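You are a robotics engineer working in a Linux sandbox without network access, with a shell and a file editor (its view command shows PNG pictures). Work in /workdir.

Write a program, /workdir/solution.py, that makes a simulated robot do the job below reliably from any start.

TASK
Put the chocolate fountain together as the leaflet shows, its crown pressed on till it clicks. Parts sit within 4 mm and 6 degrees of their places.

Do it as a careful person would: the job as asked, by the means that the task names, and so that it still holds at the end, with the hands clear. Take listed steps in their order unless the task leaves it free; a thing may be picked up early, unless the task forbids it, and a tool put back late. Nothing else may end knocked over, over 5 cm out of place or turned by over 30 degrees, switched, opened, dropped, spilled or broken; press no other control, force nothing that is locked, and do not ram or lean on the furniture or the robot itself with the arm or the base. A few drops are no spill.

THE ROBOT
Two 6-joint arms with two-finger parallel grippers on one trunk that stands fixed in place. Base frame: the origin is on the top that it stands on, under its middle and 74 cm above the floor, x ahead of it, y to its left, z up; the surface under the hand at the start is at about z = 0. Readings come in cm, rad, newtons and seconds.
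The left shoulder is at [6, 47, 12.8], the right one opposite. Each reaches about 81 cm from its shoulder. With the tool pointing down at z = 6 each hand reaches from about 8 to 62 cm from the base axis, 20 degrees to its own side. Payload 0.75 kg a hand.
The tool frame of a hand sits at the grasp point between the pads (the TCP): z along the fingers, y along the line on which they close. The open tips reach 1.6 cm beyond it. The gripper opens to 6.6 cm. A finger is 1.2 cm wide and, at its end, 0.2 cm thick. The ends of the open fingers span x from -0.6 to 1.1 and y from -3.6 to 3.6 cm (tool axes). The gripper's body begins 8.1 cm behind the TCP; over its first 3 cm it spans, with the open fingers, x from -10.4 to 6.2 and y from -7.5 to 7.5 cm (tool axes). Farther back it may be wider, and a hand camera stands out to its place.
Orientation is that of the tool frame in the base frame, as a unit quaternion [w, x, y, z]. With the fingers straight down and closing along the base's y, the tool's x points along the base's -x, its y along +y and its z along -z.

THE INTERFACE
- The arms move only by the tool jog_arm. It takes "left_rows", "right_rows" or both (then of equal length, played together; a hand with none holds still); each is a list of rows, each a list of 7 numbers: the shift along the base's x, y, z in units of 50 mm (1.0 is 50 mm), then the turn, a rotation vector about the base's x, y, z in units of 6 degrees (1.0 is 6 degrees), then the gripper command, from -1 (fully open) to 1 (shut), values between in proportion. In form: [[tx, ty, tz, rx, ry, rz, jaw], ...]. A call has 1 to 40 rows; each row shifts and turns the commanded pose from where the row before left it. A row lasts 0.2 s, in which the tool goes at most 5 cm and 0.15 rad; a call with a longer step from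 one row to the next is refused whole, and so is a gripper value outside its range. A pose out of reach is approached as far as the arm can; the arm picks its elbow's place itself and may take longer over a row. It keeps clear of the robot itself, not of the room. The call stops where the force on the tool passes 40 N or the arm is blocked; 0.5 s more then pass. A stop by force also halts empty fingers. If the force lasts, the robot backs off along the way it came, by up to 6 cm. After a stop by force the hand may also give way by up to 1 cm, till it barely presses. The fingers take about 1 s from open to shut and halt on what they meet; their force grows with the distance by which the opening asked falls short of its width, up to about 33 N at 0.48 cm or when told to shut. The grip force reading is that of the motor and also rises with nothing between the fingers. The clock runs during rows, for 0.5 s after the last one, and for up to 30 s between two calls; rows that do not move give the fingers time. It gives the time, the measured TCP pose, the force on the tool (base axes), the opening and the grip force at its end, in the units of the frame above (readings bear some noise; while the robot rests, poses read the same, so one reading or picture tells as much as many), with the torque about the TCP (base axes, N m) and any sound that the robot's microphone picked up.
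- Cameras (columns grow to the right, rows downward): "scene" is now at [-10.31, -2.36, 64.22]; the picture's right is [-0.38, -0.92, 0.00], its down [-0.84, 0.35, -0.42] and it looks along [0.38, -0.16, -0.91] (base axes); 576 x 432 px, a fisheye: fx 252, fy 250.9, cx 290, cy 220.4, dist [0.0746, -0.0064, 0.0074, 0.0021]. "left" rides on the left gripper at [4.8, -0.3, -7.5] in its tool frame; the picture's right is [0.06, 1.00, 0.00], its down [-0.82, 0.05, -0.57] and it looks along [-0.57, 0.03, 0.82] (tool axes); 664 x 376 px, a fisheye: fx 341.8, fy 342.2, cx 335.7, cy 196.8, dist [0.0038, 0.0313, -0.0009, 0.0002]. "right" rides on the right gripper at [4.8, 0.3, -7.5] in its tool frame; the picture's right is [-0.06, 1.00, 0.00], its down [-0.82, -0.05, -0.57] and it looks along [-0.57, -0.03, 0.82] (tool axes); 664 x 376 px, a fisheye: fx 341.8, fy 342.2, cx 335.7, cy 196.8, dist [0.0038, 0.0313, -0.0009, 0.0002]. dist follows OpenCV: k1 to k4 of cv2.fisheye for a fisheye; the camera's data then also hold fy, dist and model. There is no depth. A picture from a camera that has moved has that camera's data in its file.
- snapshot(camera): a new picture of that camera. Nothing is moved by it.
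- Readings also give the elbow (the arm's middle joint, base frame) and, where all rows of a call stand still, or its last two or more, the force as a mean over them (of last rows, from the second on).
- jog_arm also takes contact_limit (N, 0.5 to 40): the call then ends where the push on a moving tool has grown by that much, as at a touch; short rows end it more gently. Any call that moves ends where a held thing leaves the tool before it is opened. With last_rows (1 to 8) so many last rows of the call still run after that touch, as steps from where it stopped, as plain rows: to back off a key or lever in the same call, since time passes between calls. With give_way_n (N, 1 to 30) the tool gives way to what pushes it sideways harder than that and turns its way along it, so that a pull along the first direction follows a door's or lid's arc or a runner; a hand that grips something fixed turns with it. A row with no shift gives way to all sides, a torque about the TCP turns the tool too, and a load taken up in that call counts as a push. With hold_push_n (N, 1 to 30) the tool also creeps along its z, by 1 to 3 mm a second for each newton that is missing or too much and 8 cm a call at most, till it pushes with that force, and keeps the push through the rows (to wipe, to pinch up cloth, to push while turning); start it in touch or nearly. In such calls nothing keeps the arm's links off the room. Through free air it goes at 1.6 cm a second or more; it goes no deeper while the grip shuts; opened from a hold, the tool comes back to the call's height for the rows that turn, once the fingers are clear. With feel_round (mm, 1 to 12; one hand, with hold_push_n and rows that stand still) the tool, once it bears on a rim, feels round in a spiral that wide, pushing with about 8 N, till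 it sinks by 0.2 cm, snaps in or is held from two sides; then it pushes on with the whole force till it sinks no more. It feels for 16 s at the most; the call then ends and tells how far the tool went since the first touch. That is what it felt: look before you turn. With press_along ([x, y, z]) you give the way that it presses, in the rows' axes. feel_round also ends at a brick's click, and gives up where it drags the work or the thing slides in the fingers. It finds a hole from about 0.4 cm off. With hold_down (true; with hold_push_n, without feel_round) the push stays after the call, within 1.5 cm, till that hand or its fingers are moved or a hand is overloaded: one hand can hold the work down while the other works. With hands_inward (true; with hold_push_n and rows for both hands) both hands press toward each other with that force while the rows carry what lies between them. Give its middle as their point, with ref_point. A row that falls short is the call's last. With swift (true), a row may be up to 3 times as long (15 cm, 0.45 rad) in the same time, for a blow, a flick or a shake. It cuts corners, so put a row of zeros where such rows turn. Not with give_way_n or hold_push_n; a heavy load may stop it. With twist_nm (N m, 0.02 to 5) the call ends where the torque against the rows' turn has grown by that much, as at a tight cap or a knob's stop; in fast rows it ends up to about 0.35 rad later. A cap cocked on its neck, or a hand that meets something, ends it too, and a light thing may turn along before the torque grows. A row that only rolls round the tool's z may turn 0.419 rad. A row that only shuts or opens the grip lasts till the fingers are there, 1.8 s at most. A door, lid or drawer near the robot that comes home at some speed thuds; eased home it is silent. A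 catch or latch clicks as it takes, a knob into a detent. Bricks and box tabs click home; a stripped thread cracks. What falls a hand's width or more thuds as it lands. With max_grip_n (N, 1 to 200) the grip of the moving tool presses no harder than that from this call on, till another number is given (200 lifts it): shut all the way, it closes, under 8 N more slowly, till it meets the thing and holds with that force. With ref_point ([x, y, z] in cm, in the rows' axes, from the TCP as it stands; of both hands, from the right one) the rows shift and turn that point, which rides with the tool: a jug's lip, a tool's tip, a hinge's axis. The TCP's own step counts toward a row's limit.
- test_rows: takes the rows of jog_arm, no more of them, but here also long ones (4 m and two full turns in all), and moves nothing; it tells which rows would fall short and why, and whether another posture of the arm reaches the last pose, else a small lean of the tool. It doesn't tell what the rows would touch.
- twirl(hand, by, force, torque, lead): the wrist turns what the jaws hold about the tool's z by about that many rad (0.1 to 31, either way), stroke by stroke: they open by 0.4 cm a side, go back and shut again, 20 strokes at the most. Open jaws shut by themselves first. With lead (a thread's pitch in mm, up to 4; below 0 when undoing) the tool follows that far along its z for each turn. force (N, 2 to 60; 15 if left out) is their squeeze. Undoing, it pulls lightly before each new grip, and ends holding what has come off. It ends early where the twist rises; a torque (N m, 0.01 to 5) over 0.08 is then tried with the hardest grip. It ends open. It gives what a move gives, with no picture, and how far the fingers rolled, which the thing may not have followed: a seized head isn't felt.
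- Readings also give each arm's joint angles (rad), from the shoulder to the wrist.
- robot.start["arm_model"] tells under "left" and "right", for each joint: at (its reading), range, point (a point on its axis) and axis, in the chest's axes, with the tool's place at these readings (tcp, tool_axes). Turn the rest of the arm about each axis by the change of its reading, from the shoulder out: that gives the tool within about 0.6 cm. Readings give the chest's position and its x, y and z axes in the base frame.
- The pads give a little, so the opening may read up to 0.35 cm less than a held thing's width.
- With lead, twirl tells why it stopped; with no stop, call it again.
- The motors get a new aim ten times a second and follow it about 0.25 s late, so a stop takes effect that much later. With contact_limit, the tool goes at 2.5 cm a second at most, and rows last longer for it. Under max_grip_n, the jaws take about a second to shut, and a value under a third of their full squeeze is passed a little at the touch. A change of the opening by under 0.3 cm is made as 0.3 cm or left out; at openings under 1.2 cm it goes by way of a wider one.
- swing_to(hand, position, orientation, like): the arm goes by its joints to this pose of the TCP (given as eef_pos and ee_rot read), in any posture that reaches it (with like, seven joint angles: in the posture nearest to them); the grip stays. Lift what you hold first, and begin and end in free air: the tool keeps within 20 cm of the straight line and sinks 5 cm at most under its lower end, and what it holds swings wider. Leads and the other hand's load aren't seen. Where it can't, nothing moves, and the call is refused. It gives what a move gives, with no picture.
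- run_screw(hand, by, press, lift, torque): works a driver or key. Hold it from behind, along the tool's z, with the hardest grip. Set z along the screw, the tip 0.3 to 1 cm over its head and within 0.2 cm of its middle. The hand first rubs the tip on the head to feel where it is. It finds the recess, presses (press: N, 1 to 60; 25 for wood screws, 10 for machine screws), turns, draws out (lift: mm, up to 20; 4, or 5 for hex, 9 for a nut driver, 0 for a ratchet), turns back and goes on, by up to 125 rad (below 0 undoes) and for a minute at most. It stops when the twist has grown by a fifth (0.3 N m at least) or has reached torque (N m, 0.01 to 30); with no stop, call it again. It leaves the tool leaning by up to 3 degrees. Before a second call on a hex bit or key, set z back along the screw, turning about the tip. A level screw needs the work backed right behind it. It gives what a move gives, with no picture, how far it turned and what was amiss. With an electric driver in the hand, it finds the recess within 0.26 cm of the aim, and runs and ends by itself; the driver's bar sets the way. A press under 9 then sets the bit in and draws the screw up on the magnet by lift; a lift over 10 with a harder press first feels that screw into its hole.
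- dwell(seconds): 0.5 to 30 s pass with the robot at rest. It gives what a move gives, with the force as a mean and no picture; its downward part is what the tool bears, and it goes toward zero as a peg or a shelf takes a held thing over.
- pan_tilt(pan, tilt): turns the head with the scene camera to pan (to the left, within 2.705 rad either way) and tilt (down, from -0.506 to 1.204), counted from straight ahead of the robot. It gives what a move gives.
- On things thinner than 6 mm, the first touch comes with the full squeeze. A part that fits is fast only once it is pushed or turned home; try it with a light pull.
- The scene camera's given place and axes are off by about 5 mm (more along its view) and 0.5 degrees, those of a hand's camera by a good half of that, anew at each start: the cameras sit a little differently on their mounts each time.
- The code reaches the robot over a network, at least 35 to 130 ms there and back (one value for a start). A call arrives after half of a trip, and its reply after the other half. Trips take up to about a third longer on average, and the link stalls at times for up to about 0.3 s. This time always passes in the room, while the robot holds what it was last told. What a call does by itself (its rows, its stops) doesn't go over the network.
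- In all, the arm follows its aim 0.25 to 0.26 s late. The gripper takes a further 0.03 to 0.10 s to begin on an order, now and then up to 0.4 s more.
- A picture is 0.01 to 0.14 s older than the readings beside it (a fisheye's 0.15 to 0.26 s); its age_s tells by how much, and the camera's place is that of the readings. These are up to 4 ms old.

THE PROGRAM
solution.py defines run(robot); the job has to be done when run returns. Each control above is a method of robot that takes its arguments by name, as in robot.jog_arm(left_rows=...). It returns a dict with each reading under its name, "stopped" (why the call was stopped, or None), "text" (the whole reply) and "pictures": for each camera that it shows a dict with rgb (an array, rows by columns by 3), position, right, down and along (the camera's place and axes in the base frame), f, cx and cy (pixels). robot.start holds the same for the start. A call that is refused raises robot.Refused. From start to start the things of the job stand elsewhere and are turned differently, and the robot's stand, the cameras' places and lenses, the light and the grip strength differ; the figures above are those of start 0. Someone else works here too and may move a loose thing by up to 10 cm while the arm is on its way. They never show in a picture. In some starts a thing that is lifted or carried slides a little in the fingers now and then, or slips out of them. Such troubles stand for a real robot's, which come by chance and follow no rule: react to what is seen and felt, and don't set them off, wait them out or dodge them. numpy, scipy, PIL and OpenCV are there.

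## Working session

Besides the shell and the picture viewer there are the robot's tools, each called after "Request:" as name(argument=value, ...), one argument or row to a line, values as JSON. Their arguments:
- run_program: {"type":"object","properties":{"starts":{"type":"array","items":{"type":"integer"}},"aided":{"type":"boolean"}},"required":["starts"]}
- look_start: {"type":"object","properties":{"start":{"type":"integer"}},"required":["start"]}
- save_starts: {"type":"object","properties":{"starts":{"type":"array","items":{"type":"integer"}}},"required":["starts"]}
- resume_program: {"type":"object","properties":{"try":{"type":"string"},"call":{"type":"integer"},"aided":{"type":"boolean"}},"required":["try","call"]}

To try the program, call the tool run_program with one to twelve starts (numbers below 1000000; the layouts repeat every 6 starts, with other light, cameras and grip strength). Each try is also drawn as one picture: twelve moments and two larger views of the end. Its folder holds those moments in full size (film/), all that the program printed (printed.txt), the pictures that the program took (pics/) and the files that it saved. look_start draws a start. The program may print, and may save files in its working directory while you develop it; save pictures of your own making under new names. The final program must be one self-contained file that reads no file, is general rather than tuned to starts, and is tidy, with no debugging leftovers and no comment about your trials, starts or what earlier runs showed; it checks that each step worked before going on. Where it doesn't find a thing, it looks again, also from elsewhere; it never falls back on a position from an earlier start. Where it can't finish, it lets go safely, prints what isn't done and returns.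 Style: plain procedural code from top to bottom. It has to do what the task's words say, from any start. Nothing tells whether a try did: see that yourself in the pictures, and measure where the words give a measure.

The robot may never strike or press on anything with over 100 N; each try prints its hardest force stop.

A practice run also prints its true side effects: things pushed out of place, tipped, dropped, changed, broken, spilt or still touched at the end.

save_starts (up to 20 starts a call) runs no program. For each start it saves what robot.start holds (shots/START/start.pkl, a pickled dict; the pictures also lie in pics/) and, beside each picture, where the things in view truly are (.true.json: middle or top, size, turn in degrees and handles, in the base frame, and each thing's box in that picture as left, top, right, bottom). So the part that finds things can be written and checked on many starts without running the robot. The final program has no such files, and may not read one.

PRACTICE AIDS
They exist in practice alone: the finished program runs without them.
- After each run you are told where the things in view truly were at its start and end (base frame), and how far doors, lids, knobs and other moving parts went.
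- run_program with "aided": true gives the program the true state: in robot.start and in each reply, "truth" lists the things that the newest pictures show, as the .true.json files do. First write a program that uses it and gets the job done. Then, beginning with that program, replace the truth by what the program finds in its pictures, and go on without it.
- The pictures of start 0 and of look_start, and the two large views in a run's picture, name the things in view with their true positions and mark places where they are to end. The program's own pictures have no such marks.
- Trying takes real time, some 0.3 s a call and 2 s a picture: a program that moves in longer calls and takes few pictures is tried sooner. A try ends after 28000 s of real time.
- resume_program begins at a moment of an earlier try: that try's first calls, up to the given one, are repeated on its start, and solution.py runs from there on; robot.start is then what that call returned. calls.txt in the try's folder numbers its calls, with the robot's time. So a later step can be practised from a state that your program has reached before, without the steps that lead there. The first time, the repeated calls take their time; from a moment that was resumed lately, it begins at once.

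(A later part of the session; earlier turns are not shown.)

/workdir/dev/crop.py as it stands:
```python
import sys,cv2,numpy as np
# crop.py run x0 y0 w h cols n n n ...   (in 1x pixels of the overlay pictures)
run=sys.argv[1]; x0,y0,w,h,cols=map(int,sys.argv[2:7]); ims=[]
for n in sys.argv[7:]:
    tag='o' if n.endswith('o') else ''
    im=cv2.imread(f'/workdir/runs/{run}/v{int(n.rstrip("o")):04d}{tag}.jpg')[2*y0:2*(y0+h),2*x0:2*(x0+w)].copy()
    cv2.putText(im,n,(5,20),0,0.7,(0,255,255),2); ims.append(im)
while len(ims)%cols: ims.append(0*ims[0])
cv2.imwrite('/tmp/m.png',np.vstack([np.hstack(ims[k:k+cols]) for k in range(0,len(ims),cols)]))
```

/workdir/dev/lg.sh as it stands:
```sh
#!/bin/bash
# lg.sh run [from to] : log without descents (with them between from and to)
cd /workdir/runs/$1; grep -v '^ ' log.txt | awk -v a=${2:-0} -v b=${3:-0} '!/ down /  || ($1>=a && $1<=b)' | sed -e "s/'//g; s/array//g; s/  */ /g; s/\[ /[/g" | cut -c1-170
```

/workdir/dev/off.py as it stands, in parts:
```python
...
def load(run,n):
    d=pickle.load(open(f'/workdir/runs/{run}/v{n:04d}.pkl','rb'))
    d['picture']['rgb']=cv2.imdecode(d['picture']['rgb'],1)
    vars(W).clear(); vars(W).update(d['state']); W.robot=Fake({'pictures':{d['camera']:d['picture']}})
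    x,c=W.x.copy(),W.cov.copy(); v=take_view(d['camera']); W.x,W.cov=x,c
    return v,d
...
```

Request:
run_program(
  starts=[2,4],
  aided=true,
)

```text
start 2: the program ran to its end; ended at 118 s after 119 calls; force stops 0; side effects: ft basin is still touched; picture: runs/024_start2/film.png
truly, at the start (base frame, cm): fountain base middle [14.9, 3.6, 4.7], turned -94.0 degrees; fountain basin middle [7.4, 26.1, 1.7], turned -74.0 degrees; fountain column middle [25.2, 20.0, 8.3], turned -78.0 degrees; auger middle [25.0, 29.9, 9.8], turned -94.0 degrees; large tier middle [19.0, -31.3, 2.3], turned -92.0 degrees; medium tier middle [-0.4, -15.1, 2.1], turned -84.0 degrees; small tier middle [1.3, -28.4, 1.9], turned -108.0 degrees; fountain crown middle [13.3, -14.9, 1.4], turned -110.0 degrees; leaflet middle [44.0, -19.6, 13.3], turned -97.0 degrees; auger holder middle [25.0, 29.9, 1.4], turned -94.0 degrees
truly, at the end (base frame, cm): fountain base middle [14.9, 3.6, 4.7], turned -94.0 degrees; fountain basin middle [14.8, 3.6, 13.7], turned -52.0 degrees; fountain column middle [25.2, 20.0, 8.3], turned -78.0 degrees; auger middle [25.0, 29.9, 9.8], turned -94.0 degrees; large tier middle [19.0, -31.3, 2.3], turned -92.0 degrees; medium tier middle [-0.4, -15.1, 2.1], turned -84.0 degrees; small tier middle [1.3, -28.4, 1.9], turned -108.0 degrees; fountain crown middle [13.3, -14.9, 1.4], turned -110.0 degrees; auger holder middle [25.0, 29.9, 1.4], turned -94.0 degrees; leaflet middle [44.0, -19.6, 13.3], turned -97.0 degrees; taper candle middle [19.9, -84.0, 7.0], turned -90.0 degrees
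basin: something is in the way of the fingers at the basin
basin: the base is not where it should be
basin: the base is not where it should be
basin: the base is not where it should be
Traceback (most recent call last):
  File "solution.py", line 1221, in run
    try: _run(Proxy(robot))
         ~~~~^^^^^^^^^^^^^^
  File "solution.py", line 1156, in run
    fit(name)
    ~~~^^^^^^
  File "solution.py", line 1131, in fit
    raise Trouble(f"the {name} could not be fitted")
<run_path>.Trouble: the basin could not be fitted

start 4: the program ran to its end; ended at 465 s after 477 calls; force stops 0; side effects: none; picture: runs/024_start4/film.png
truly, at the start (base frame, cm): fountain base middle [17.9, 2.8, 4.7], turned -83.0 degrees; fountain basin middle [9.1, 23.3, 1.7], turned -92.0 degrees; fountain column middle [28.1, 16.6, 8.3], turned -94.0 degrees; auger middle [31.9, 27.5, 9.8], turned -68.0 degrees; large tier middle [22.9, -33.0, 2.3], turned -117.0 degrees; medium tier middle [-0.5, -14.4, 2.1], turned -90.0 degrees; small tier middle [5.7, -32.2, 1.9], turned -56.0 degrees; fountain crown middle [10.0, -17.4, 1.4], turned -71.0 degrees; leaflet middle [46.2, -28.4, 13.3], turned -91.0 degrees; auger holder middle [31.9, 27.5, 1.4], turned -68.0 degrees
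truly, at the end (base frame, cm): fountain base middle [17.9, 2.8, 4.7], turned -83.0 degrees; fountain basin middle [17.8, 2.8, 8.7], turned -101.0 degrees; fountain column middle [17.8, 2.9, 15.7], turned -85.0 degrees; auger middle [17.9, 2.8, 16.2], turned -54.0 degrees; large tier middle [17.9, 2.9, 13.1], turned -111.0 degrees; medium tier middle [17.8, 2.9, 17.1], turned -131.0 degrees; small tier middle [17.8, 2.8, 20.7], turned -154.0 degrees; fountain crown middle [17.8, 2.9, 24.3], turned -103.0 degrees; leaflet middle [46.2, -28.4, 13.3], turned -91.0 degrees; auger holder middle [31.6, 27.6, 1.4], turned -69.0 degrees; taper candle middle [19.9, -84.0, 7.0], turned -90.0 degrees; taper candle middle [14.1, -84.0, 7.0], turned -90.0 degrees
small tier: something is in the way of the fingers at the small tier
small tier: something is in the way of the fingers at the small tier
```

```bash
cd /workdir/dev; ./lg.sh 024_start2 38 75 | sed -n '30,200p' | grep -v 'solution.py'; echo; ./lg.sh 024_start4 | sed -n '36,200p'
```

```text
24 look left [finge, base, basin, colum, large, crown] base d=[-0.21 -0.37 0.02] tilt 0.3/0 
25 go left [17.45 8.75 22.02] heading 250 lean 55 room 2.8 slack 0.35 keys 2 top 31 way room 2.8
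27 look left [finge, base, basin, mediu, crown] base d=[-0.33 -0.37 0.01] tilt 0.2/0 
28 go left [19.19 18.67 24.18] heading 180 lean 20 room 8.0 slack 0.33 keys 2 top 24 way room 2.9
30 look left [colum, base, basin, crown] colum d=[-0.24 -0.49 0.01] tilt 0.1/0 
31 go left [10.14 26.06 22.79] heading 200 lean 45 room 3.5 slack 0.42 keys 2 top 25 way room 3.5
33 look left [basin, base, colum, mediu, small, crown] basin d=[-0.25 -0.36 0. ] tilt 0.2/0 
34 go left [13.07 1.84 20.92] heading 205 lean 30 room 8.5 slack 0.10 keys 2 top 23 way room 4.0
36 look left [base, basin, colum, large, crown] base d=[-0.4 -0.37 0.01] tilt 0.1/0 
36 ===== basin t=44 wall 75
37 go left [7.53 26.13 9.4 ] heading 224 lean 35 room 2.9 slack 0.18 keys 4 top 20 way room 5.0
39 look left [basin, base] basin d=[-0.26 -0.38 0. ] tilt 0.2/0 
39 down [-0.12 0.59 -4.85] [0.55 0.85 -0.84] owed 0.00 F [0.8, 0.7, 2.4]
40 down [0.24 0.21 -4.4 ] [0.26 -0.06 0.93] owed 0.00 F [-0.2, -1.1, 1.5]
41 down [0.16 -0.11 -3.88] [-0.12 0.11 0.34] owed 0.00 F [-1.3, -0.4, 1.3]
42 down [0.08 -0.11 -2.21] [-0.14 0.12 0.04] owed 0.06 F [-0.1, -0.6, 1.1]
43 down [0.08 -0.11 -0.54] [-0.07 0.26 -0.92] owed 0.08 F [1.7, -0.5, 1.4]
44 down [0.07 -0.06 -0.06] [-0.17 0.15 -0.65] owed 0.02 F [0.3, -0.4, 2.6]
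45 look left [basin] basin d=[-0.26 -0.41 -0. ] tilt 0.2/0 
45 down [0.07 -0.09 -2.87] [-0.15 0.18 -0.63] owed 0.00 F [0.3, -0.4, 2.6]
46 down [0.07 -0.03 -1.94] [-0.05 0.26 -0.75] owed 0.00 F [0.7, -0.6, 1.2]
47 down [0.11 -0.1 -0.95] [0.05 0.28 -0.26] owed 0.00 F [-0.6, -0.6, 2.6]
48 !! jog_arm None ["left hand out of reach, approached as far as the arm can: row 2 (row 2: the arm would meet the robots body; short by 0.5 cm and 0.0 rad)"]
48 down [0.05 -0.08 -0.73] [0.09 0.31 -0.52] owed 0.54 F [-0.7, -0.4, 2.6]
49 down [0.06 -0.1 -0.71] [0.09 0.31 -0.52] owed 0.77 F [0.2, -0.9, 1.3]
50 down [0.06 -0.04 -0.66] [0.03 0.25 -0.77] owed 0.97 F [0.3, -0.2, 1.6]
51 down [0.07 -0.04 -0.65] [0.03 0.25 -0.77] owed 1.21 F [0.2, -0.6, 2.6]
52 TROUBLE something is in the way of the fingers at the basin
55 go left [24. 50. 33.] heading 180 lean 0 room 20.7 slack 0.22 keys 2 top 33 way room 4.7
58 look scene [base, colum, large, mediu, small, crown] 
58 look scene [basin] basin d=[-0.27 -0.35 0. ] tilt 0.1/0 
58 found basin [7.13 25.75 0. ] score 0.86
59 !! test_rows None ["left hand would fall short: row 2 (row 2: the arm would meet the robots body; short by 0.6 cm and 0.0 rad; no clear posture reaches the last pose f
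60 !! test_rows None ["left hand would fall short: row 4 (row 4: the arm would meet the robots body; short by 0.7 cm and 0.0 rad; no clear posture reaches the last pose f
61 !! test_rows None ["left hand would fall short: row 2 (row 2: the arm would meet the robots body; short by 3.0 cm and 0.0 rad; no clear posture reaches the last pose f
62 !! test_rows None ["left hand would fall short: row 4 (row 4: the arm would meet the robots body; short by 2.6 cm and 0.0 rad; no clear posture reaches the last pose f
63 go left [7.52 26.03 9.49] heading 216 lean 25 room 3.4 slack 0.20 keys 2 top 33 way room 3.5
65 look left [basin] basin d=[-0.26 -0.37 0. ] tilt 0.1/0 
65 down [-0.3 -0.59 -4.7 ] [-0.8 0.84 -0.06] owed 0.00 F [1.6, 0.5, 1.7]
66 down [0.02 -0.1 -4.17] [-0.35 0.16 -0.14] owed 0.00 F [0.6, -0.7, 1.9]
67 down [-0.05 0.04 -2.59] [-0.43 0.04 -0.28] owed 0.11 F [0.5, -0.2, 1.7]
68 down [0.11 -0. -0.62] [-0.38 0.12 -0.58] owed 0.00 F [0.6, -0.1, 1.8]
69 down [0.11 -0.07 -0.01] [-0.31 0.19 -0.28] owed 0.00 F [0.6, 0.2, 3.1]
70 look left [basin] basin d=[-0.25 -0.41 0. ] tilt 0.1/0 
70 down [0.12 -0.1 -2.83] [-0.28 0.21 -0.27] owed 0.00 F [0.6, 0.2, 3.1]
71 down [0.14 -0.11 -1.95] [-0.36 0.2 -0.7 ] owed 0.00 F [1.6, 0.4, 1.8]
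72 down [0.13 -0.04 -1.11] [-0.31 0.16 -0.62] owed 0.00 F [1.3, 0.3, 2.6]
73 down [0.16 -0.04 -0.18] [-0.24 0.23 -0.38] owed 0.00 F [0.2, -0.3, 1.7]
74 down [0.08 0.01 0.14] [-0.3 0.25 -0.14] owed 0.00 F [-0.7, -1.0, 1.8]
75 gripped 5.51 33.4 (([0.03, 0.03, 0.11]), ([-0., 0., -0.]))
77 look left [basin] basin d=[-0.26 -0.33 0.05] tilt 1.7/2 base d=[-0.41 -0.37 0.01] tilt 0.1/0 
78 go left [14.73 3.59 15.4 ] heading 240 lean 24 room 0.7 slack 0.06 keys 4 top 23 way room 2.4
83 look left [basin, base] basin d=[-0.43 -0.41 -0.02] tilt 0.5/1 base d=[-0.41 -0.38 0.01] tilt 0.1/0 
87 look left [basin] basin d=[-0.38 -0.39 -0.02] tilt 0.5/1 base d=[-0.41 -0.38 0.01] tilt 0.1/0 
87 TROUBLE the base is not where it should be
89 go left [14.72 3.59 15.41] heading 240 lean 24 room 0.7 slack 0.06 keys 2 top 15 way room 1.8
94 look left [basin, base] basin d=[-0.37 -0.35 0. ] tilt 0.4/0 base d=[-0.41 -0.37 0.01] tilt 0.1/0 
101 look left [basin] basin d=[-0.37 -0.38 -0.08] tilt 0.2/0 base d=[-0.41 -0.37 0.01] tilt 0.1/0 
101 TROUBLE the base is not where it should be
103 go left [14.72 3.59 15.41] heading 240 lean 24 room 0.7 slack 0.06 keys 2 top 15 way room 2.3
118 look left [basin] basin d=[-0.43 -0.41 -0.15] tilt 0.8/0 base d=[-0.41 -0.37 0.01] tilt 0.1/0 
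118 TROUBLE the base is not where it should be
119 Traceback (most recent call last):
<run_path>.Trouble: the basin could not be fitted

119 end t=118 wall 186 cpu 12 {jog_arm: (18, 51), pan_tilt: (2, 3), snapshot: (22, 42), test_rows: (21, 13), jog_arm1: (56, 61)}

33 look left [basin, base, colum, mediu, crown] basin d=[0.09 0.08 0.01] tilt 0.1/0 
34 go left [13.83 0.3 20.35] heading 205 lean 20 room 8.9 slack 0.03 keys 2 top 23 way room 6.1
36 look left [base, basin, colum, crown] base d=[0.13 0.13 -0. ] tilt 0.0/0 
36 ===== basin t=42 wall 71
37 go left [9.68 23.63 9.41] heading 208 lean 35 room 3.6 slack 0.38 keys 4 top 20 way room 5.9
39 look left [basin, base] basin d=[0.09 0.04 0.01] tilt 0.1/0 
45 look left [basin] basin d=[0.09 0.06 0.01] tilt 0.1/0 
50 gripped 5.43 32.4 (([0.1 , 0. , 0.16]), ([0.01, -0. , -0.01]))
52 look left [basin] basin d=[0.17 0.05 0.03] tilt 1.6/1 base d=[0.13 0.12 0. ] tilt 0.0/0 
53 go left [18.48 3.06 15.25] heading 200 lean 35 room 4.2 slack 0.25 keys 4 top 19 way room 3.6
59 look left [basin, base] basin d=[0.19 0.17 0.1 ] tilt 0.4/0 base d=[0.15 0.13 -0. ] tilt 0.0/0 
62 look left [basin, base] basin d=[0.19 0.09 -0.02] tilt 0.4/0 base d=[0.16 0.13 0. ] tilt 0.0/0 
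74 lowered 7.04
77 look left [basin, base, crown] basin d=[0.21 0.13 0.02] tilt 0.1/0 
77 ===== column t=82 wall 137
78 !! test_rows None [left hand would fall short: row 3, 4, 5 (row 3: joint 6 at its end (1 is at the shoulder); short by 1.7 cm and 0.332 rad; another posture of the arm
79 !! test_rows None [left hand would fall short: row 3, 4, 5 (row 3: joint 6 at its end (1 is at the shoulder); short by 2.2 cm and 0.262 rad; another posture of the arm
80 go left [28.59 17.24 22.48] heading 232 lean 50 room 1.5 slack 0.62 keys 4 top 22 way room 2.9
82 look left [colum, basin] colum d=[0.13 0.17 0.01] tilt 0.3/0 
89 look left [colum, basin] colum d=[0.17 0.18 0.01] tilt 0.3/0 
93 gripped 3.09 31.8 (([-0.03, 0. , 0. ]), ([0., 0., -0.]))
95 look left [colum, basin] colum d=[0.17 0.18 0.03] tilt 1.3/2 base d=[0.17 0.08 -0.02] tilt 0.0/0 
96 go right [23.09 -2.54 18.08] heading 130 lean 85 room 3.0 slack 0.51 keys 2 top 33 way room 3.0
98 look right [basin] basin d=[0.26 0.19 0.01] tilt 0.0/0 
99 go left [18.39 3.54 28.69] heading 240 lean 50 room 4.4 slack 0.31 keys 4 top 33 way room 2.2
105 look right [basin, auger] basin d=[0.27 0.2 -0.08] tilt 0.0/0 
105 look righto [colum] colum d=[0.3 0.16 0.04] tilt 1.0/0 base d=[0.24 0.17 -0.06] tilt 0.0/0 
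106 look left [colum, basin, large, mediu, crown] colum d=[0.3 0.11 0.01] tilt 0.5/0 base d=[0.21 0.15 -0.08] tilt 0.0/0 
109 look right [basin, base, auger] basin d=[0.28 0.14 -0.09] tilt 0.1/0 
109 look righto [colum] colum d=[0.26 0.11 -0.04] tilt 0.4/0 base d=[0.24 0.15 -0.05] tilt 0.0/0 
110 look left [colum, basin, large, mediu, crown] colum d=[0.35 0.13 -0.07] tilt 0.3/0 base d=[0.24 0.16 -0.07] tilt 0.0/0 
119 caught 2.41
121 look right [basin, base, auger] basin d=[0.26 0.15 -0.09] tilt 0.1/0 
121 look righto [colum] colum d=[0.22 0.15 -0.13] tilt 1.4/1 base d=[0.22 0.16 -0.04] tilt 0.0/0 
122 look left [colum, basin, large, mediu, crown] colum d=[0.29 0.2 -0.1 ] tilt 1.5/1 base d=[0.23 0.18 -0.07] tilt 0.0/0 
125 look right [basin, auger] basin d=[0.27 0.17 -0.11] tilt 0.1/0 
125 look righto [colum] colum d=[0.27 0.13 0. ] tilt 0.4/1 base d=[0.23 0.18 -0.06] tilt 0.0/0 
126 look left [colum, basin, large, mediu, crown] colum d=[0.3 0.19 -0.02] tilt 0.5/1 base d=[0.23 0.16 -0.06] tilt 0.0/0 
138 caught 2.45
140 look right [basin, auger] basin d=[0.27 0.16 -0.11] tilt 0.1/0 
140 look righto [colum] colum d=[0.26 0.13 -0.03] tilt 2.3/2 base d=[0.23 0.17 -0.06] tilt 0.0/0 
141 look left [colum, basin, large, mediu, crown] colum d=[0.32 0.03 -0.09] tilt 2.0/2 base d=[0.22 0.16 -0.05] tilt 0.0/0 
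145 look right [basin, base, auger] basin d=[0.25 0.16 -0.1 ] tilt 0.1/0 
145 look righto [colum] colum d=[0.36 0.02 -0.11] tilt 0.7/1 base d=[0.22 0.16 -0.06] tilt 0.0/0 
146 look left [colum, basin, large, mediu, crown] colum d=[0.25 0.03 -0.14] tilt 0.7/1 base d=[0.2 0.12 -0.02] tilt 0.0/0 
157 lowered 0.35
160 look left [colum, basin, large, mediu, crown] colum d=[0.25 0.15 0.05] tilt 0.3/0 
160 ===== auger t=154 wall 263
161 go right [24. -50. 33.] heading 180 lean 0 room 18.4 slack 0.18 keys 2 top 33 way room 3.0
163 go left [32.45 28.12 25.75] heading 232 lean 55 room 6.5 slack 0.30 keys 2 top 28 way room 3.1
165 look left [auger, basin] auger d=[0.08 0.21 0.01] tilt 0.1/0 
171 look left [auger, basin] auger d=[0.11 0.22 0.01] tilt 0.1/0 
175 gripped 0.84 32.0 (([0.01, 0.01, 0.16]), ([0.01, 0.01, 0. ]))
177 look left [auger, basin] auger d=[0.07 0.19 -0.04] tilt 1.1/1 base d=[0.23 0.19 0. ] tilt 0.1/0 
178 go right [21.62 -3.49 32.74] heading 115 lean 85 room 9.8 slack 0.47 keys 2 top 33 way room 9.6
180 look right [colum, basin] colum d=[0.21 0.05 -0.07] tilt 0.3/0 
181 go left [18.3 3.55 45.83] heading 248 lean 55 room 5.5 slack 0.29 keys 4 top 50 way room 1.5
186 look right [colum, basin] colum d=[0.19 0.04 -0.09] tilt 0.3/0 
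186 look righto [auger] auger d=[0.16 0.09 -0.04] tilt 0.2/0 base d=[0.23 0.15 -0.1 ] tilt 0.1/0 
191 look right [colum, basin] colum d=[0.2 0.02 -0.1 ] tilt 0.3/0 
191 look righto [auger] auger d=[0.11 0.09 -0.05] tilt 0.2/0 base d=[0.24 0.13 -0.13] tilt 0.1/0 
212 lowered -0.08
215 look left [auger, basin, colum, large, mediu, small, crown] auger d=[0.2 0.07 -0.1 ] tilt 0.1/0 
215 ===== large tier t=212 wall 370
216 go left [24. 50. 33.] heading 180 lean 0 room 21.4 slack 0.20 keys 2 top 33 way room 3.1
218 go right [23.4 -33.39 11.64] heading 112 lean 51 room 2.8 slack 0.42 keys 2 top 32 way room 5.9
220 look right [large, small, crown] large d=[0.23 0.17 0.01] tilt 0.1/0 
225 look right [large, small] large d=[0.21 0.13 0.01] tilt 0.1/0 
231 gripped 4.89 31.5 (([-0.04, -0.02, 0.06]), ([0., -0., -0.]))
233 look right [large, small] large d=[0.23 0.2 0.03] tilt 0.8/1 base d=[0.2 0.09 -0.07] tilt 0.1/0 
234 go right [18.32 2.36 32.85] heading 120 lean 51 room 1.6 slack 0.23 keys 4 top 33 way room 3.0
240 look right [large, basin, colum, auger] large d=[0.21 0.1 -0.07] tilt 0.3/0 base d=[0.2 0.08 -0.04] tilt 0.1/0 
247 look right [large, colum, auger] large d=[0.23 0.09 -0.02] tilt 0.4/0 base d=[0.21 0.1 -0.04] tilt 0.1/0 
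260 look right [large, colum, auger] large d=[0.28 -0.06 0.16] tilt 1.3/1 base d=[0.2 0.08 -0.12] tilt 0.1/0 
276 lowered 3.51
279 look right [large, basin, colum, auger] large d=[0.21 -0.01 -0.01] tilt 0.1/0 
279 ===== medium tier t=275 wall 483
280 go right [0.32 -14.56 11.38] heading 160 lean 47 room 1.3 slack 0.00 keys 5 top 20 way room 0.5
282 look right [mediu, crown] mediu d=[0.29 0.06 -0. ] tilt 0.1/0 
288 look right [mediu] mediu d=[0.29 0.06 -0. ] tilt 0.1/0 
293 gripped 4.41 32.4 (([-0.07, 0.02, 0.07]), ([-0.01, 0. , 0.01]))
295 look right [mediu] mediu d=[0.31 0.07 -0.12] tilt 1.4/1 base d=[0.24 0.03 -0.1 ] tilt 0.1/0 
296 go right [18.29 2.37 32.6 ] heading 120 lean 47 room 3.4 slack 0.20 keys 4 top 33 way room 2.9
303 look right [mediu, basin, colum, auger] mediu d=[0.13 0.03 -0.12] tilt 0.8/0 base d=[0.25 -0.02 -0.09] tilt 0.0/0 
310 look right [mediu, basin, auger] mediu d=[0.16 0.05 -0.07] tilt 0.0/0 base d=[0.25 0.01 -0.11] tilt 0.0/0 
325 look right [mediu, basin, colum, auger] mediu d=[0.17 -0.02 -0.16] tilt 0.9/0 base d=[0.23 -0.01 -0.11] tilt 0.0/0 
339 lowered 7.65
342 look right [basin, colum, auger] mediu d=[0.32 -0.15 -0.15] tilt 0.0/0 MISSING [medium tier]
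342 ===== small tier t=336 wall 590
343 !! test_rows None ["right hand would fall short: row 5 (row 5: the arm would meet the robots body; short by 4.2 cm and 0.0 rad; no clear posture reaches the last pose
344 !! test_rows None ["right hand would fall short: row 5 (row 5: the arm would meet the robots body; short by 4.2 cm and 0.0 rad; no clear posture reaches the last pose
345 !! test_rows None ["right hand would fall short: row 5 (row 5: the arm would meet the robots body; short by 4.1 cm and 0.0 rad; no clear posture reaches the last pose
346 !! test_rows None ["right hand would fall short: row 5 (row 5: the arm would meet the robots body; short by 4.1 cm and 0.0 rad; no clear posture reaches the last pose
347 !! test_rows None ["right hand would fall short: row 5 (row 5: the arm would meet the robots body; short by 3.7 cm and 0.0 rad; no clear posture reaches the last pose
348 !! test_rows None ["right hand would fall short: row 5 (row 5: the arm would meet the robots body; short by 3.8 cm and 0.0 rad; no clear posture reaches the last pose
349 !! test_rows None ["right hand would fall short: row 5 (row 5: the arm would meet the robots body; short by 3.2 cm and 0.0 rad; no clear posture reaches the last pose
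350 !! test_rows None ["right hand would fall short: row 5 (row 5: the arm would meet the robots body; short by 3.2 cm and 0.0 rad; no clear posture reaches the last pose
351 go right [6.57 -31.79 10.89] heading 208 lean 45 room 3.6 slack 0.25 keys 5 top 23 way room 0.8
353 look right [small, crown] small d=[0.31 0.09 -0.01] tilt 0.1/0 
357 !! jog_arm None ["right hand out of reach, approached as far as the arm can: row 2 (row 2: the arm would meet the robots body; short by 0.4 cm and 0.0 rad)"]
359 TROUBLE something is in the way of the fingers at the small tier
362 go right [24. -50. 33.] heading 180 lean 0 room 18.4 slack 0.18 keys 2 top 33 way room 5.4
365 look scene [basin, colum, crown] 
365 look scene [small] small d=[0.34 0.09 0. ] tilt 0.0/0 
365 found small tier [6.04 -32.11 0. ] score 0.91
366 !! test_rows None ["right hand would fall short: row 2 (row 2: the arm would meet the robots body; short by 6.3 cm and 0.0 rad; no clear posture reaches the last pose
367 !! test_rows None ["right hand would fall short: row 2 (row 2: the arm would meet the robots body; short by 6.2 cm and 0.0 rad; no clear posture reaches the last pose
368 !! test_rows None ["right hand would fall short: row 2 (row 2: the arm would meet the robots body; short by 6.2 cm and 0.0 rad; no clear posture reaches the last pose
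369 !! test_rows None ["right hand would fall short: row 2 (row 2: the arm would meet the robots body; short by 5.6 cm and 0.0 rad; no clear posture reaches the last pose
370 go right [6.57 -31.82 10.9 ] heading 208 lean 45 room 3.6 slack 0.25 keys 2 top 33 way room 3.8
372 look right [small] small d=[0.32 0.04 -0. ] tilt 0.0/0 
374 !! jog_arm None ["right hand out of reach, approached as far as the arm can: row 3 (row 3: the arm would meet the robots body; short by 0.4 cm and 0.0 rad)"]
375 !! jog_arm None ["right hand out of reach, approached as far as the arm can: row 1 (row 1: the arm would meet the robots body; short by 0.5 cm and 0.0 rad)"]
376 TROUBLE something is in the way of the fingers at the small tier
379 go right [24. -50. 33.] heading 180 lean 0 room 18.4 slack 0.18 keys 2 top 33 way room 5.8
382 look scene [basin, crown] 
382 look scene [small] small d=[0.34 0.08 0. ] tilt 0.0/0 
382 found small tier [6.04 -32.12 0. ] score 0.91
383 !! test_rows None ["right hand would fall short: row 2 (row 2: the arm would meet the robots body; short by 6.0 cm and 0.0 rad; no clear posture reaches the last pose
384 !! test_rows None ["right hand would fall short: row 2 (row 2: the arm would meet the robots body; short by 6.0 cm and 0.0 rad; no clear posture reaches the last pose
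385 !! test_rows None ["right hand would fall short: row 2 (row 2: the arm would meet the robots body; short by 5.9 cm and 0.0 rad; no clear posture reaches the last pose
386 !! test_rows None ["right hand would fall short: row 2 (row 2: the arm would meet the robots body; short by 5.3 cm and 0.0 rad; no clear posture reaches the last pose
387 !! test_rows None ["right hand would fall short: row 2 (row 2: the arm would meet the robots body; short by 4.9 cm and 0.0 rad; no clear posture reaches the last pose
388 !! test_rows None ["right hand would fall short: row 2 (row 2: the arm would meet the robots body; short by 6.0 cm and 0.0 rad; no clear posture reaches the last pose
389 go right [6.53 -31.76 10.9 ] heading 216 lean 45 room 3.6 slack 0.19 keys 2 top 33 way room 4.1
391 look right [small] small d=[0.33 0.06 -0. ] tilt 0.0/0 
397 look right [small] small d=[0.33 0.04 -0. ] tilt 0.1/0 
403 gripped 3.87 31.7 (([-0.09, 0.02, -0.01]), ([0.01, -0.01, -0.01]))
405 look right [small] small d=[0.26 0.06 -0.07] tilt 0.3/0 base d=[0.27 0.1 -0.12] tilt 0.1/0 
406 go right [18.34 2.43 32.15] heading 120 lean 46 room 4.9 slack 0.20 keys 4 top 36 way room 3.0
409 look right [small, basin, auger] small d=[0.2 0.13 -0.05] tilt 1.7/1 base d=[0.29 -0.03 -0.16] tilt 0.1/0 
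416 look right [small, basin, colum, auger] small d=[0.28 0.03 -0.15] tilt 0.1/0 base d=[0.27 0.04 -0.09] tilt 0.1/0 
426 lowered 11.42
429 look right [small, basin, colum, auger, crown] small d=[0.27 0.09 -0.03] tilt 0.1/0 
429 ===== crown t=412 wall 713
430 go right [10.8 -17.55 9.44] heading 152 lean 35 room 4.6 slack 0.27 keys 4 top 31 way room 2.5
432 look right [crown, basin] crown d=[0.34 0. -0.06] tilt 0.2/0 
438 look right [crown] crown d=[0.33 0.08 -0.06] tilt 0.2/0 
442 gripped 5.1 31.6 (([0.04, -0. , 0.02]), ([-0. , 0.01, 0. ]))
444 look right [crown] crown d=[0.28 0.02 -0.03] tilt 1.7/2 base d=[0.26 0.1 -0.06] tilt 0.1/0 
445 go right [18.34 2.49 30.25] heading 120 lean 35 room 6.4 slack 0.14 keys 4 top 34 way room 2.5
450 look right [crown, basin, colum, auger] crown d=[0.27 0.04 -0.22] tilt 0.2/1 base d=[0.24 0.05 -0.05] tilt 0.1/0 
454 look right [crown, basin, auger] crown d=[0.21 0.07 -0.1 ] tilt 0.3/1 base d=[0.23 0.05 -0.05] tilt 0.1/0 
471 lowered 15.88
472 !! jog_arm None [heard: snap]
472 press 15 15.43 [2.5, 3.1, 13.9] True
475 look right [crown, basin, colum, auger] crown d=[0.26 0.02 -0.11] tilt 0.1/0 
476 go right [24. -50. 33.] heading 180 lean 0 room 18.4 slack 0.18 keys 4 top 33 way room 2.3
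477 end t=465 wall 823 cpu 28 {jog_arm: (54, 183), pan_tilt: (3, 4), snapshot: (71, 136), test_rows: (54, 28), jog_arm1: (295, 431)}
```

```bash
cd /workdir/dev && ./lg.sh 024_start4 110 157 | awk '$1>=110 && $1<=157'; python3 - <<'E'
import pickle
s=pickle.load(open('/workdir/shots/0/start.pkl','rb'))
print([ (j['range']) for j in s['arm_model']['left']['joints']] if 'joints' in s['arm_model']['left'] else s['arm_model']['left'])
print([ (j['range']) for j in s['arm_model']['right']['joints']])
E
python3 crop.py 024_start4 232 60 200 250 4 109o 109 125o 125 121o 140o 145o 145
```

```text
110 look left [colum, basin, large, mediu, crown] colum d=[0.35 0.13 -0.07] tilt 0.3/0 base d=[0.24 0.16 -0.07] tilt 0.0/0 
110 down [-0.02 -0.07 -0.85] [0.14 0.31 0.03] owed 0.00 F [1.9, -1.1, 0.0]
111 down [0.06 0.02 -0.44] [0.27 0.39 0.07] owed 0.00 F [1.0, -1.2, 0.0]
112 down [0.16 -0.06 -0.07] [0.23 0.36 0.19] owed 0.00 F [-0.3, -1.1, 1.0]
113 down [0.09 -0.01 0.16] [0.28 0.38 0.05] owed 0.00 F [1.5, 0.1, 1.7]
113 down [0.09 -0.01 -1.09] [0.28 0.38 0.05] owed 0.00 F [1.5, 0.1, 1.7]
114 down [0.12 0.15 -0.82] [0.58 0.38 0.03] owed 0.02 F [1.3, 0.5, 2.5]
115 down [0.22 0.29 -0.82] [1.05 0.28 0.29] owed 0.32 F [0.1, 0.1, 5.2]
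116 down [0.29 0.39 -0.82] [1.36 0.05 0.36] owed 0.61 F [0.0, -0.8, 6.2]
117 down [0.33 0.45 -0.81] [1.44 -0.08 0.33] owed 0.86 F [-1.8, 1.3, 6.3]
118 down [0.39 0.59 -0.81] [1.61 -0.28 0.2 ] owed 1.10 F [-2.0, 3.5, 7.7]
119 caught 2.41
121 look right [basin, base, auger] basin d=[0.26 0.15 -0.09] tilt 0.1/0 
121 look righto [colum] colum d=[0.22 0.15 -0.13] tilt 1.4/1 base d=[0.22 0.16 -0.04] tilt 0.0/0 
122 look left [colum, basin, large, mediu, crown] colum d=[0.29 0.2 -0.1 ] tilt 1.5/1 base d=[0.23 0.18 -0.07] tilt 0.0/0 
122 down [-0.11 -0.33 -0.1 ] [-1.37 0.59 0.73] owed 0.00 F [-3.3, 2.5, -4.8]
123 down [-0.28 0.2 -0.5 ] [-0.2 0.13 -0.12] owed 0.00 F [1.7, -3.5, 0.5]
124 down [0.03 0. 0.41] [-0.57 -0.03 -0.49] owed 0.00 F [3.5, -5.3, -1.0]
125 look right [basin, auger] basin d=[0.27 0.17 -0.11] tilt 0.1/0 
125 look righto [colum] colum d=[0.27 0.13 0. ] tilt 0.4/1 base d=[0.23 0.18 -0.06] tilt 0.0/0 
126 look left [colum, basin, large, mediu, crown] colum d=[0.3 0.19 -0.02] tilt 0.5/1 base d=[0.23 0.16 -0.06] tilt 0.0/0 
126 down [0.07 -0.02 -0.42] [-0.53 -0.04 -0.45] owed 0.00 F [3.5, -5.3, -1.0]
127 down [0.18 -0.12 0.04] [-0.53 -0.04 -0.46] owed 0.00 F [3.8, -4.9, -1.2]
128 down [0.14 -0.13 0.13] [-0.24 0.07 -0.07] owed 0.00 F [1.7, -4.2, -0.3]
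129 down [0.13 -0.13 0.13] [-0.24 0.07 -0.07] owed 0.00 F [-1.1, 0.4, -3.2]
130 down [0.18 -0.13 0.12] [-0.18 -0.02 -0.05] owed 0.00 F [-3.0, 1.9, -3.0]
131 down [0.01 -0.07 0.03] [-0.09 0.03 -0.09] owed 0.03 F [-3.1, 3.5, -3.9]
131 down [0.01 -0.07 -1.22] [-0.09 0.03 -0.09] owed 0.00 F [-3.1, 3.5, -3.9]
132 down [-0.06 -0.04 -0.98] [-0.27 -0.07 -0.01] owed 0.03 F [-2.5, 3.0, -3.2]
133 down [-0.23 0.19 -0.95] [-0.03 0.24 -0.37] owed 0.30 F [2.2, -2.8, -0.1]
134 down [-0.15 0.22 -0.86] [0.05 0.1 -0.62] owed 0.51 F [3.0, -3.3, 2.6]
135 down [-0.06 0.34 -0.85] [0.38 -0.06 -0.76] owed 0.76 F [3.0, -4.0, 3.4]
136 down [0.02 0.55 -0.82] [0.86 0.03 -0.87] owed 0.97 F [3.5, -2.9, 4.5]
137 down [0.13 0.75 -0.83] [1.26 -0.04 -1. ] owed 1.23 F [2.2, -2.9, 6.4]
138 caught 2.45
140 look right [basin, auger] basin d=[0.27 0.16 -0.11] tilt 0.1/0 
140 look righto [colum] colum d=[0.26 0.13 -0.03] tilt 2.3/2 base d=[0.23 0.17 -0.06] tilt 0.0/0 
141 look left [colum, basin, large, mediu, crown] colum d=[0.32 0.03 -0.09] tilt 2.0/2 base d=[0.22 0.16 -0.05] tilt 0.0/0 
141 down [-0.13 -0.01 -0.69] [-1.62 1.13 -0.05] owed 0.00 F [-1.6, 2.1, -5.2]
142 down [-0.12 0.44 -0.64] [-0.27 0.35 -0.32] owed 0.00 F [2.8, -5.5, 0.2]
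143 down [-0.08 0.07 -0.19] [-0.43 0.32 -0.11] owed 0.03 F [3.2, -4.7, 0.3]
144 down [0.02 0.01 -0.07] [-0.46 0.18 -0.04] owed 0.03 F [4.1, -5.0, 0.1]
145 look right [basin, base, auger] basin d=[0.25 0.16 -0.1 ] tilt 0.1/0 
145 look righto [colum] colum d=[0.36 0.02 -0.11] tilt 0.7/1 base d=[0.22 0.16 -0.06] tilt 0.0/0 
146 look left [colum, basin, large, mediu, crown] colum d=[0.25 0.03 -0.14] tilt 0.7/1 base d=[0.2 0.12 -0.02] tilt 0.0/0 
146 down [0.11 -0.11 -0.85] [-0.69 -0.19 -0.05] owed 0.00 F [4.1, -5.0, 0.1]
147 down [0.07 -0.09 -0.49] [-0.35 0.05 0.04] owed 0.02 F [1.5, -4.1, -0.3]
148 down [-0. 0.03 -0.07] [0.08 0.23 -0.11] owed 0.00 F [1.3, -2.8, -0.7]
148 down [-0. 0.03 -1.32] [0.08 0.23 -0.11] owed 0.00 F [1.3, -2.8, -0.7]
149 down [-0.07 0.08 -1.34] [0.22 0.31 -0.06] owed 0.31 F [-0.5, -0.7, -0.8]
150 down [0.05 -0.15 -0.73] [-0.25 0.09 -0.37] owed 0.00 F [3.2, -5.0, -1.1]
151 down [0.21 0.08 -0.72] [0.24 -0.04 -0.74] owed 0.29 F [3.7, -2.6, 3.8]
152 down [0.3 0.3 -0.69] [1.05 0. -0.23] owed 0.56 F [1.5, -1.7, 5.5]
153 down [0.15 0.32 -0.51] [1.01 0.28 -0.28] owed 0.32 F [0.0, -1.8, 2.1]
154 down [0.03 0.02 0.01] [0.71 0.4 -0.2 ] owed 0.05 F [0.6, -2.7, 0.6]
154 down [0.03 0.02 -0.49] [0.71 0.4 -0.2 ] owed 0.00 F [0.6, -2.7, 0.6]
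155 down [-0.01 -0.07 -0.02] [0.82 0.63 -0.05] owed 0.00 F [0.8, -2.7, 1.0]
155 down [-0.01 -0.06 -0.77] [0.82 0.63 -0.05] owed 0.00 F [0.8, -2.7, 1.0]
156 down [-0.06 -0.14 -0.15] [0.69 0.56 -0.11] owed 0.00 F [0.7, -1.0, 1.0]
157 down [-0.04 -0.11 0. ] [0.65 0.41 -0.62] owed 0.00 F [2.0, -2.4, 2.9]
157 lowered 0.35
{'at': [-0.00524, -0.34139, 0.0, 1.62508, 0.00035, 1.87483, -0.00611], 'range': [[-3.05433, 3.05433], [-1.81514, 1.22173], [0.0, 0.0], [0.03491, 3.10669], [-3.05433, 3.05433], [-1.8326, 2.19911], [-3.05433, 3.05433]], 'point': [[6.0, 47.0, -4.8], [6.0, 47.0, 0.0], [6.0, 47.0, 0.0], [1.57, 46.98, 30.27], [20.75, 47.08, 35.93], [30.34, 47.13, 38.76], [30.16, 47.12, 28.29]], 'axis': [[0.0, 0.0, -1.0], [-0.0053, 1.0, 0.0], [0.0, 0.0, 0.0], [-0.0053, 1.0, 0.0], [-0.959, -0.0051, -0.2832], [-0.0052, 1.0, -0.0004], [0.0169, 0.0005, 0.9999]], 'slides': [False, False, False, False, False, False, False], 'tcp': [30.01, 47.12, 18.79], 'tool_axes': [[-0.9999, 0.0002, 0.0161], [0.0001, 1.0, -0.0005], [-0.0161, -0.0005, -0.9999]]}Traceback (most recent call last):
  File "<stdin>", line 4, in <module>
KeyError: 'joints'
```

View /tmp/m.png

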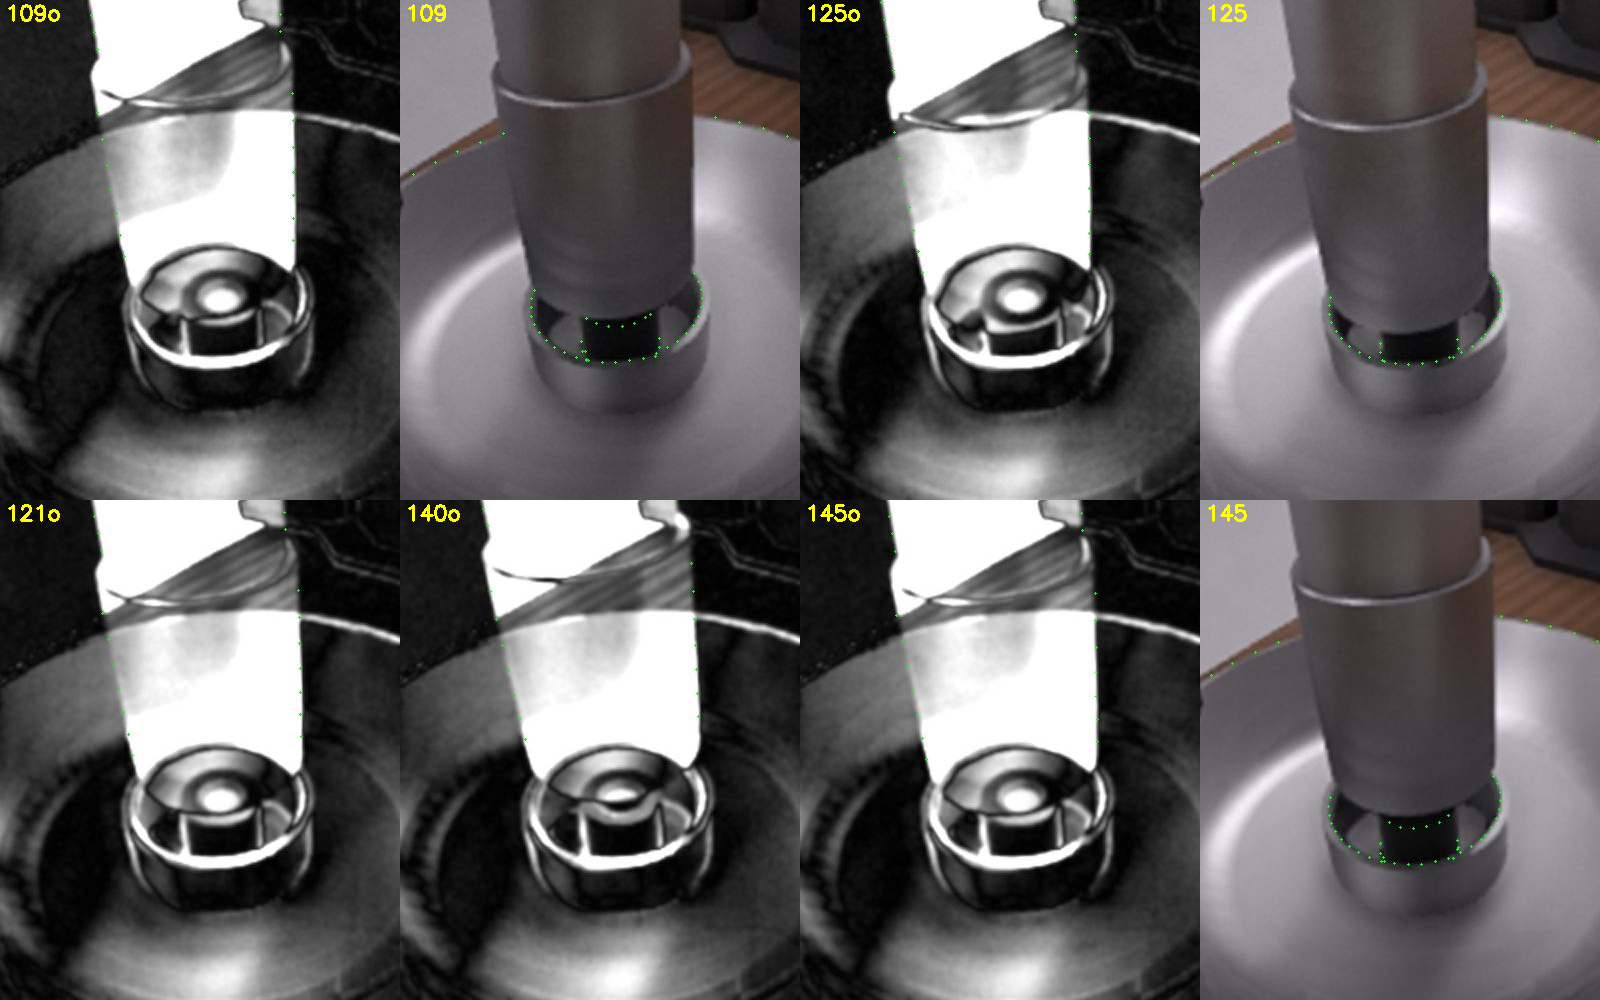

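```bash
cd /workdir/dev && grep -h 'test_rows' /workdir/runs/024_start4/log.txt | sed -n '1p;3p' | cut -c1-420; python3 - <<'E'
import pickle,json
for k in range(6):
    T={o['name']:o for o in json.load(open(f'/workdir/shots/{k}/pics/000_scene.true.json'))['things']}
    print(k,{n[-7:]:o['centre'][:2] for n,o in T.items() if 'candle' not in n and 'holder' not in n and n in ('fountain base','fountain basin','fountain column','auger','large tier','medium tier','small tier','fountain crown','leaflet')})
print(T['auger holder'],T['auger'])
for k in range(20):
    s=pickle.load(open(f'/workdir/shots/{k}/start.pkl','rb')); print(k,s['left_eef_pos'],s['right_eef_pos'],s['left_ee_rot'],s['right_ee_rot'],s['head pan, tilt'])
E
```

```text
78   !! test_rows None ['left hand would fall short: row 3, 4, 5 (row 3: joint 6 at its end (1 is at the shoulder); short by 1.7 cm and 0.332 rad; another posture of the arm reaches the last pose)']
343   !! test_rows None ["right hand would fall short: row 5 (row 5: the arm would meet the robot's body; short by 4.2 cm and 0.0 rad; no clear posture reaches the last pose from here)"]
0 {'in base': [18.3, 1.1], 'n basin': [4.6, 24.9], ' column': [35.3, 12.1], 'auger': [32.6, 29.9], 'ge tier': [24.4, -31.0], 'um tier': [10.0, -16.1], 'll tier': [7.8, -32.5], 'n crown': [23.1, -18.0], 'leaflet': [45.3, -17.4]}
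1 {'in base': [16.6, 3.5], 'n basin': [6.6, 25.0], ' column': [30.8, 14.2], 'auger': [32.2, 25.7], 'ge tier': [20.6, -33.8], 'um tier': [0.4, -18.4], 'll tier': [1.9, -31.4], 'n crown': [17.1, -17.0], 'leaflet': [50.5, -18.6]}
2 {'in base': [14.9, 3.6], 'n basin': [7.4, 26.1], ' column': [25.2, 20.0], 'auger': [25.0, 29.9], 'ge tier': [19.0, -31.3], 'um tier': [-0.4, -15.1], 'll tier': [1.3, -28.4], 'n crown': [13.3, -14.9], 'leaflet': [44.0, -19.6]}
3 {'in base': [16.2, 1.2], 'n basin': [3.6, 23.4], ' column': [19.7, 20.5], 'auger': [30.4, 17.7], 'ge tier': [18.8, -28.3], 'um tier': [1.7, -16.5], 'll tier': [1.9, -30.2], 'n crown': [12.4, -14.5], 'leaflet': [47.6, -19.3]}
4 {'in base': [17.9, 2.8], 'n basin': [9.1, 23.3], ' column': [28.1, 16.6], 'auger': [31.9, 27.5], 'ge tier': [22.9, -33.0], 'um tier': [-0.5, -14.4], 'll tier': [5.7, -32.2], 'n crown': [10.0, -17.4], 'leaflet': [46.2, -28.4]}
5 {'in base': [19.9, 0.7], 'n basin': [7.0, 22.5], ' column': [23.0, 14.2], 'auger': [34.1, 25.4], 'ge tier': [23.3, -30.1], 'um tier': [-0.3, -12.5], 'll tier': [2.7, -26.0], 'n crown': [26.5, -14.9], 'leaflet': [49.5, -21.4]}
{'name': 'auger holder', 'centre': [34.1, 25.4, 1.4], 'size': [8.0, 7.0, 2.8], 'yaw': -81.0, 'tilt': 0, 'foot_top_z': [0.0, 2.8], 'box': [207, 166, 235, 192]} {'name': 'auger', 'centre': [34.1, 25.4, 9.8], 'size': [2.4, 2.4, 18.4], 'yaw': -81.0, 'tilt': 0, 'foot_top_z': [0.6, 19.0], 'box': [203, 137, 225, 178]}
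0 [29.99, 47.12, 31.59] [28.64, -30.61, 31.92] [-0.008, 0.0, 1.0, 0.0] [-0.006, 0.0, 1.0, -0.006] [-0.391, 1.143]
1 [39.66, 46.81, 29.25] [35.62, -41.88, 29.98] [-0.009, 0.0, 1.0, 0.001] [-0.009, 0.0, 1.0, -0.002] [-0.175, 1.201]
2 [28.82, 1.13, 23.63] [28.78, -35.99, 36.93] [-0.005, 0.004, 1.0, 0.011] [-0.007, -0.001, 1.0, -0.004] [0.25, 1.049]
3 [39.59, 47.04, 26.78] [39.51, -43.7, 27.4] [-0.009, 0.002, 1.0, 0.001] [-0.011, 0.0, 1.0, -0.002] [-0.272, 1.018]
4 [30.0, 46.96, 32.37] [29.94, -29.33, 33.72] [-0.009, 0.004, 1.0, 0.001] [-0.007, -0.001, 1.0, -0.005] [0.356, 1.201]
5 [39.53, 46.9, 23.2] [41.16, -41.6, 23.86] [-0.009, 0.004, 1.0, 0.001] [-0.009, -0.002, 1.0, -0.002] [0.066, 1.119]
6 [28.79, 0.86, 23.61] [34.65, -31.99, 29.43] [-0.006, 0.003, 1.0, 0.01] [-0.007, 0.0, 1.0, -0.003] [-0.035, 1.134]
7 [29.97, 46.88, 30.99] [30.06, -41.59, 31.59] [-0.009, 0.0, 1.0, 0.001] [-0.008, -0.001, 1.0, -0.002] [-0.257, 1.201]
8 [28.7, 2.64, 23.65] [31.59, -27.49, 31.74] [-0.005, 0.003, 1.0, 0.01] [-0.006, -0.003, 1.0, -0.006] [0.284, 1.093]
9 [39.56, 47.03, 27.0] [35.69, -41.77, 27.64] [-0.01, 0.003, 1.0, 0.001] [-0.01, 0.0, 1.0, -0.002] [0.052, 0.965]
10 [39.61, 46.98, 29.55] [29.67, -29.52, 30.16] [-0.01, 0.004, 1.0, 0.001] [-0.007, -0.001, 1.0, -0.005] [-0.002, 0.885]
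11 [28.81, 0.88, 23.59] [29.23, -34.02, 31.17] [-0.005, 0.003, 1.0, 0.011] [-0.008, -0.002, 1.0, -0.004] [0.332, 0.932]
12 [29.99, 47.15, 31.43] [30.43, -28.86, 31.74] [-0.008, 0.0, 1.0, 0.0] [-0.006, -0.001, 1.0, -0.006] [0.353, 0.908]
13 [39.59, 46.85, 25.67] [39.59, -44.4, 26.37] [-0.01, 0.0, 1.0, 0.001] [-0.01, 0.0, 1.0, -0.001] [-0.426, 1.201]
14 [30.03, 47.11, 32.41] [30.05, -29.18, 33.19] [-0.008, 0.0, 1.0, 0.0] [-0.007, -0.002, 1.0, -0.005] [0.431, 0.962]
15 [39.55, 47.04, 25.38] [40.01, -40.25, 26.02] [-0.011, 0.003, 1.0, 0.001] [-0.01, -0.001, 1.0, -0.003] [0.508, 1.121]
16 [28.74, 1.41, 23.61] [32.03, -41.16, 31.05] [-0.005, 0.004, 1.0, 0.01] [-0.008, 0.0, 1.0, -0.003] [-0.182, 1.201]
17 [30.03, 46.93, 32.15] [29.9, -33.23, 32.71] [-0.008, 0.004, 1.0, 0.001] [-0.008, -0.002, 1.0, -0.004] [0.051, 1.154]
18 [39.6, 47.18, 27.64] [33.42, -43.02, 28.19] [-0.01, 0.0, 1.0, 0.0] [-0.008, 0.001, 1.0, -0.003] [-0.124, 1.201]
19 [39.62, 46.82, 28.73] [32.65, -40.79, 29.46] [-0.01, 0.0, 1.0, 0.001] [-0.008, -0.001, 1.0, -0.002] [-0.311, 1.152]
```

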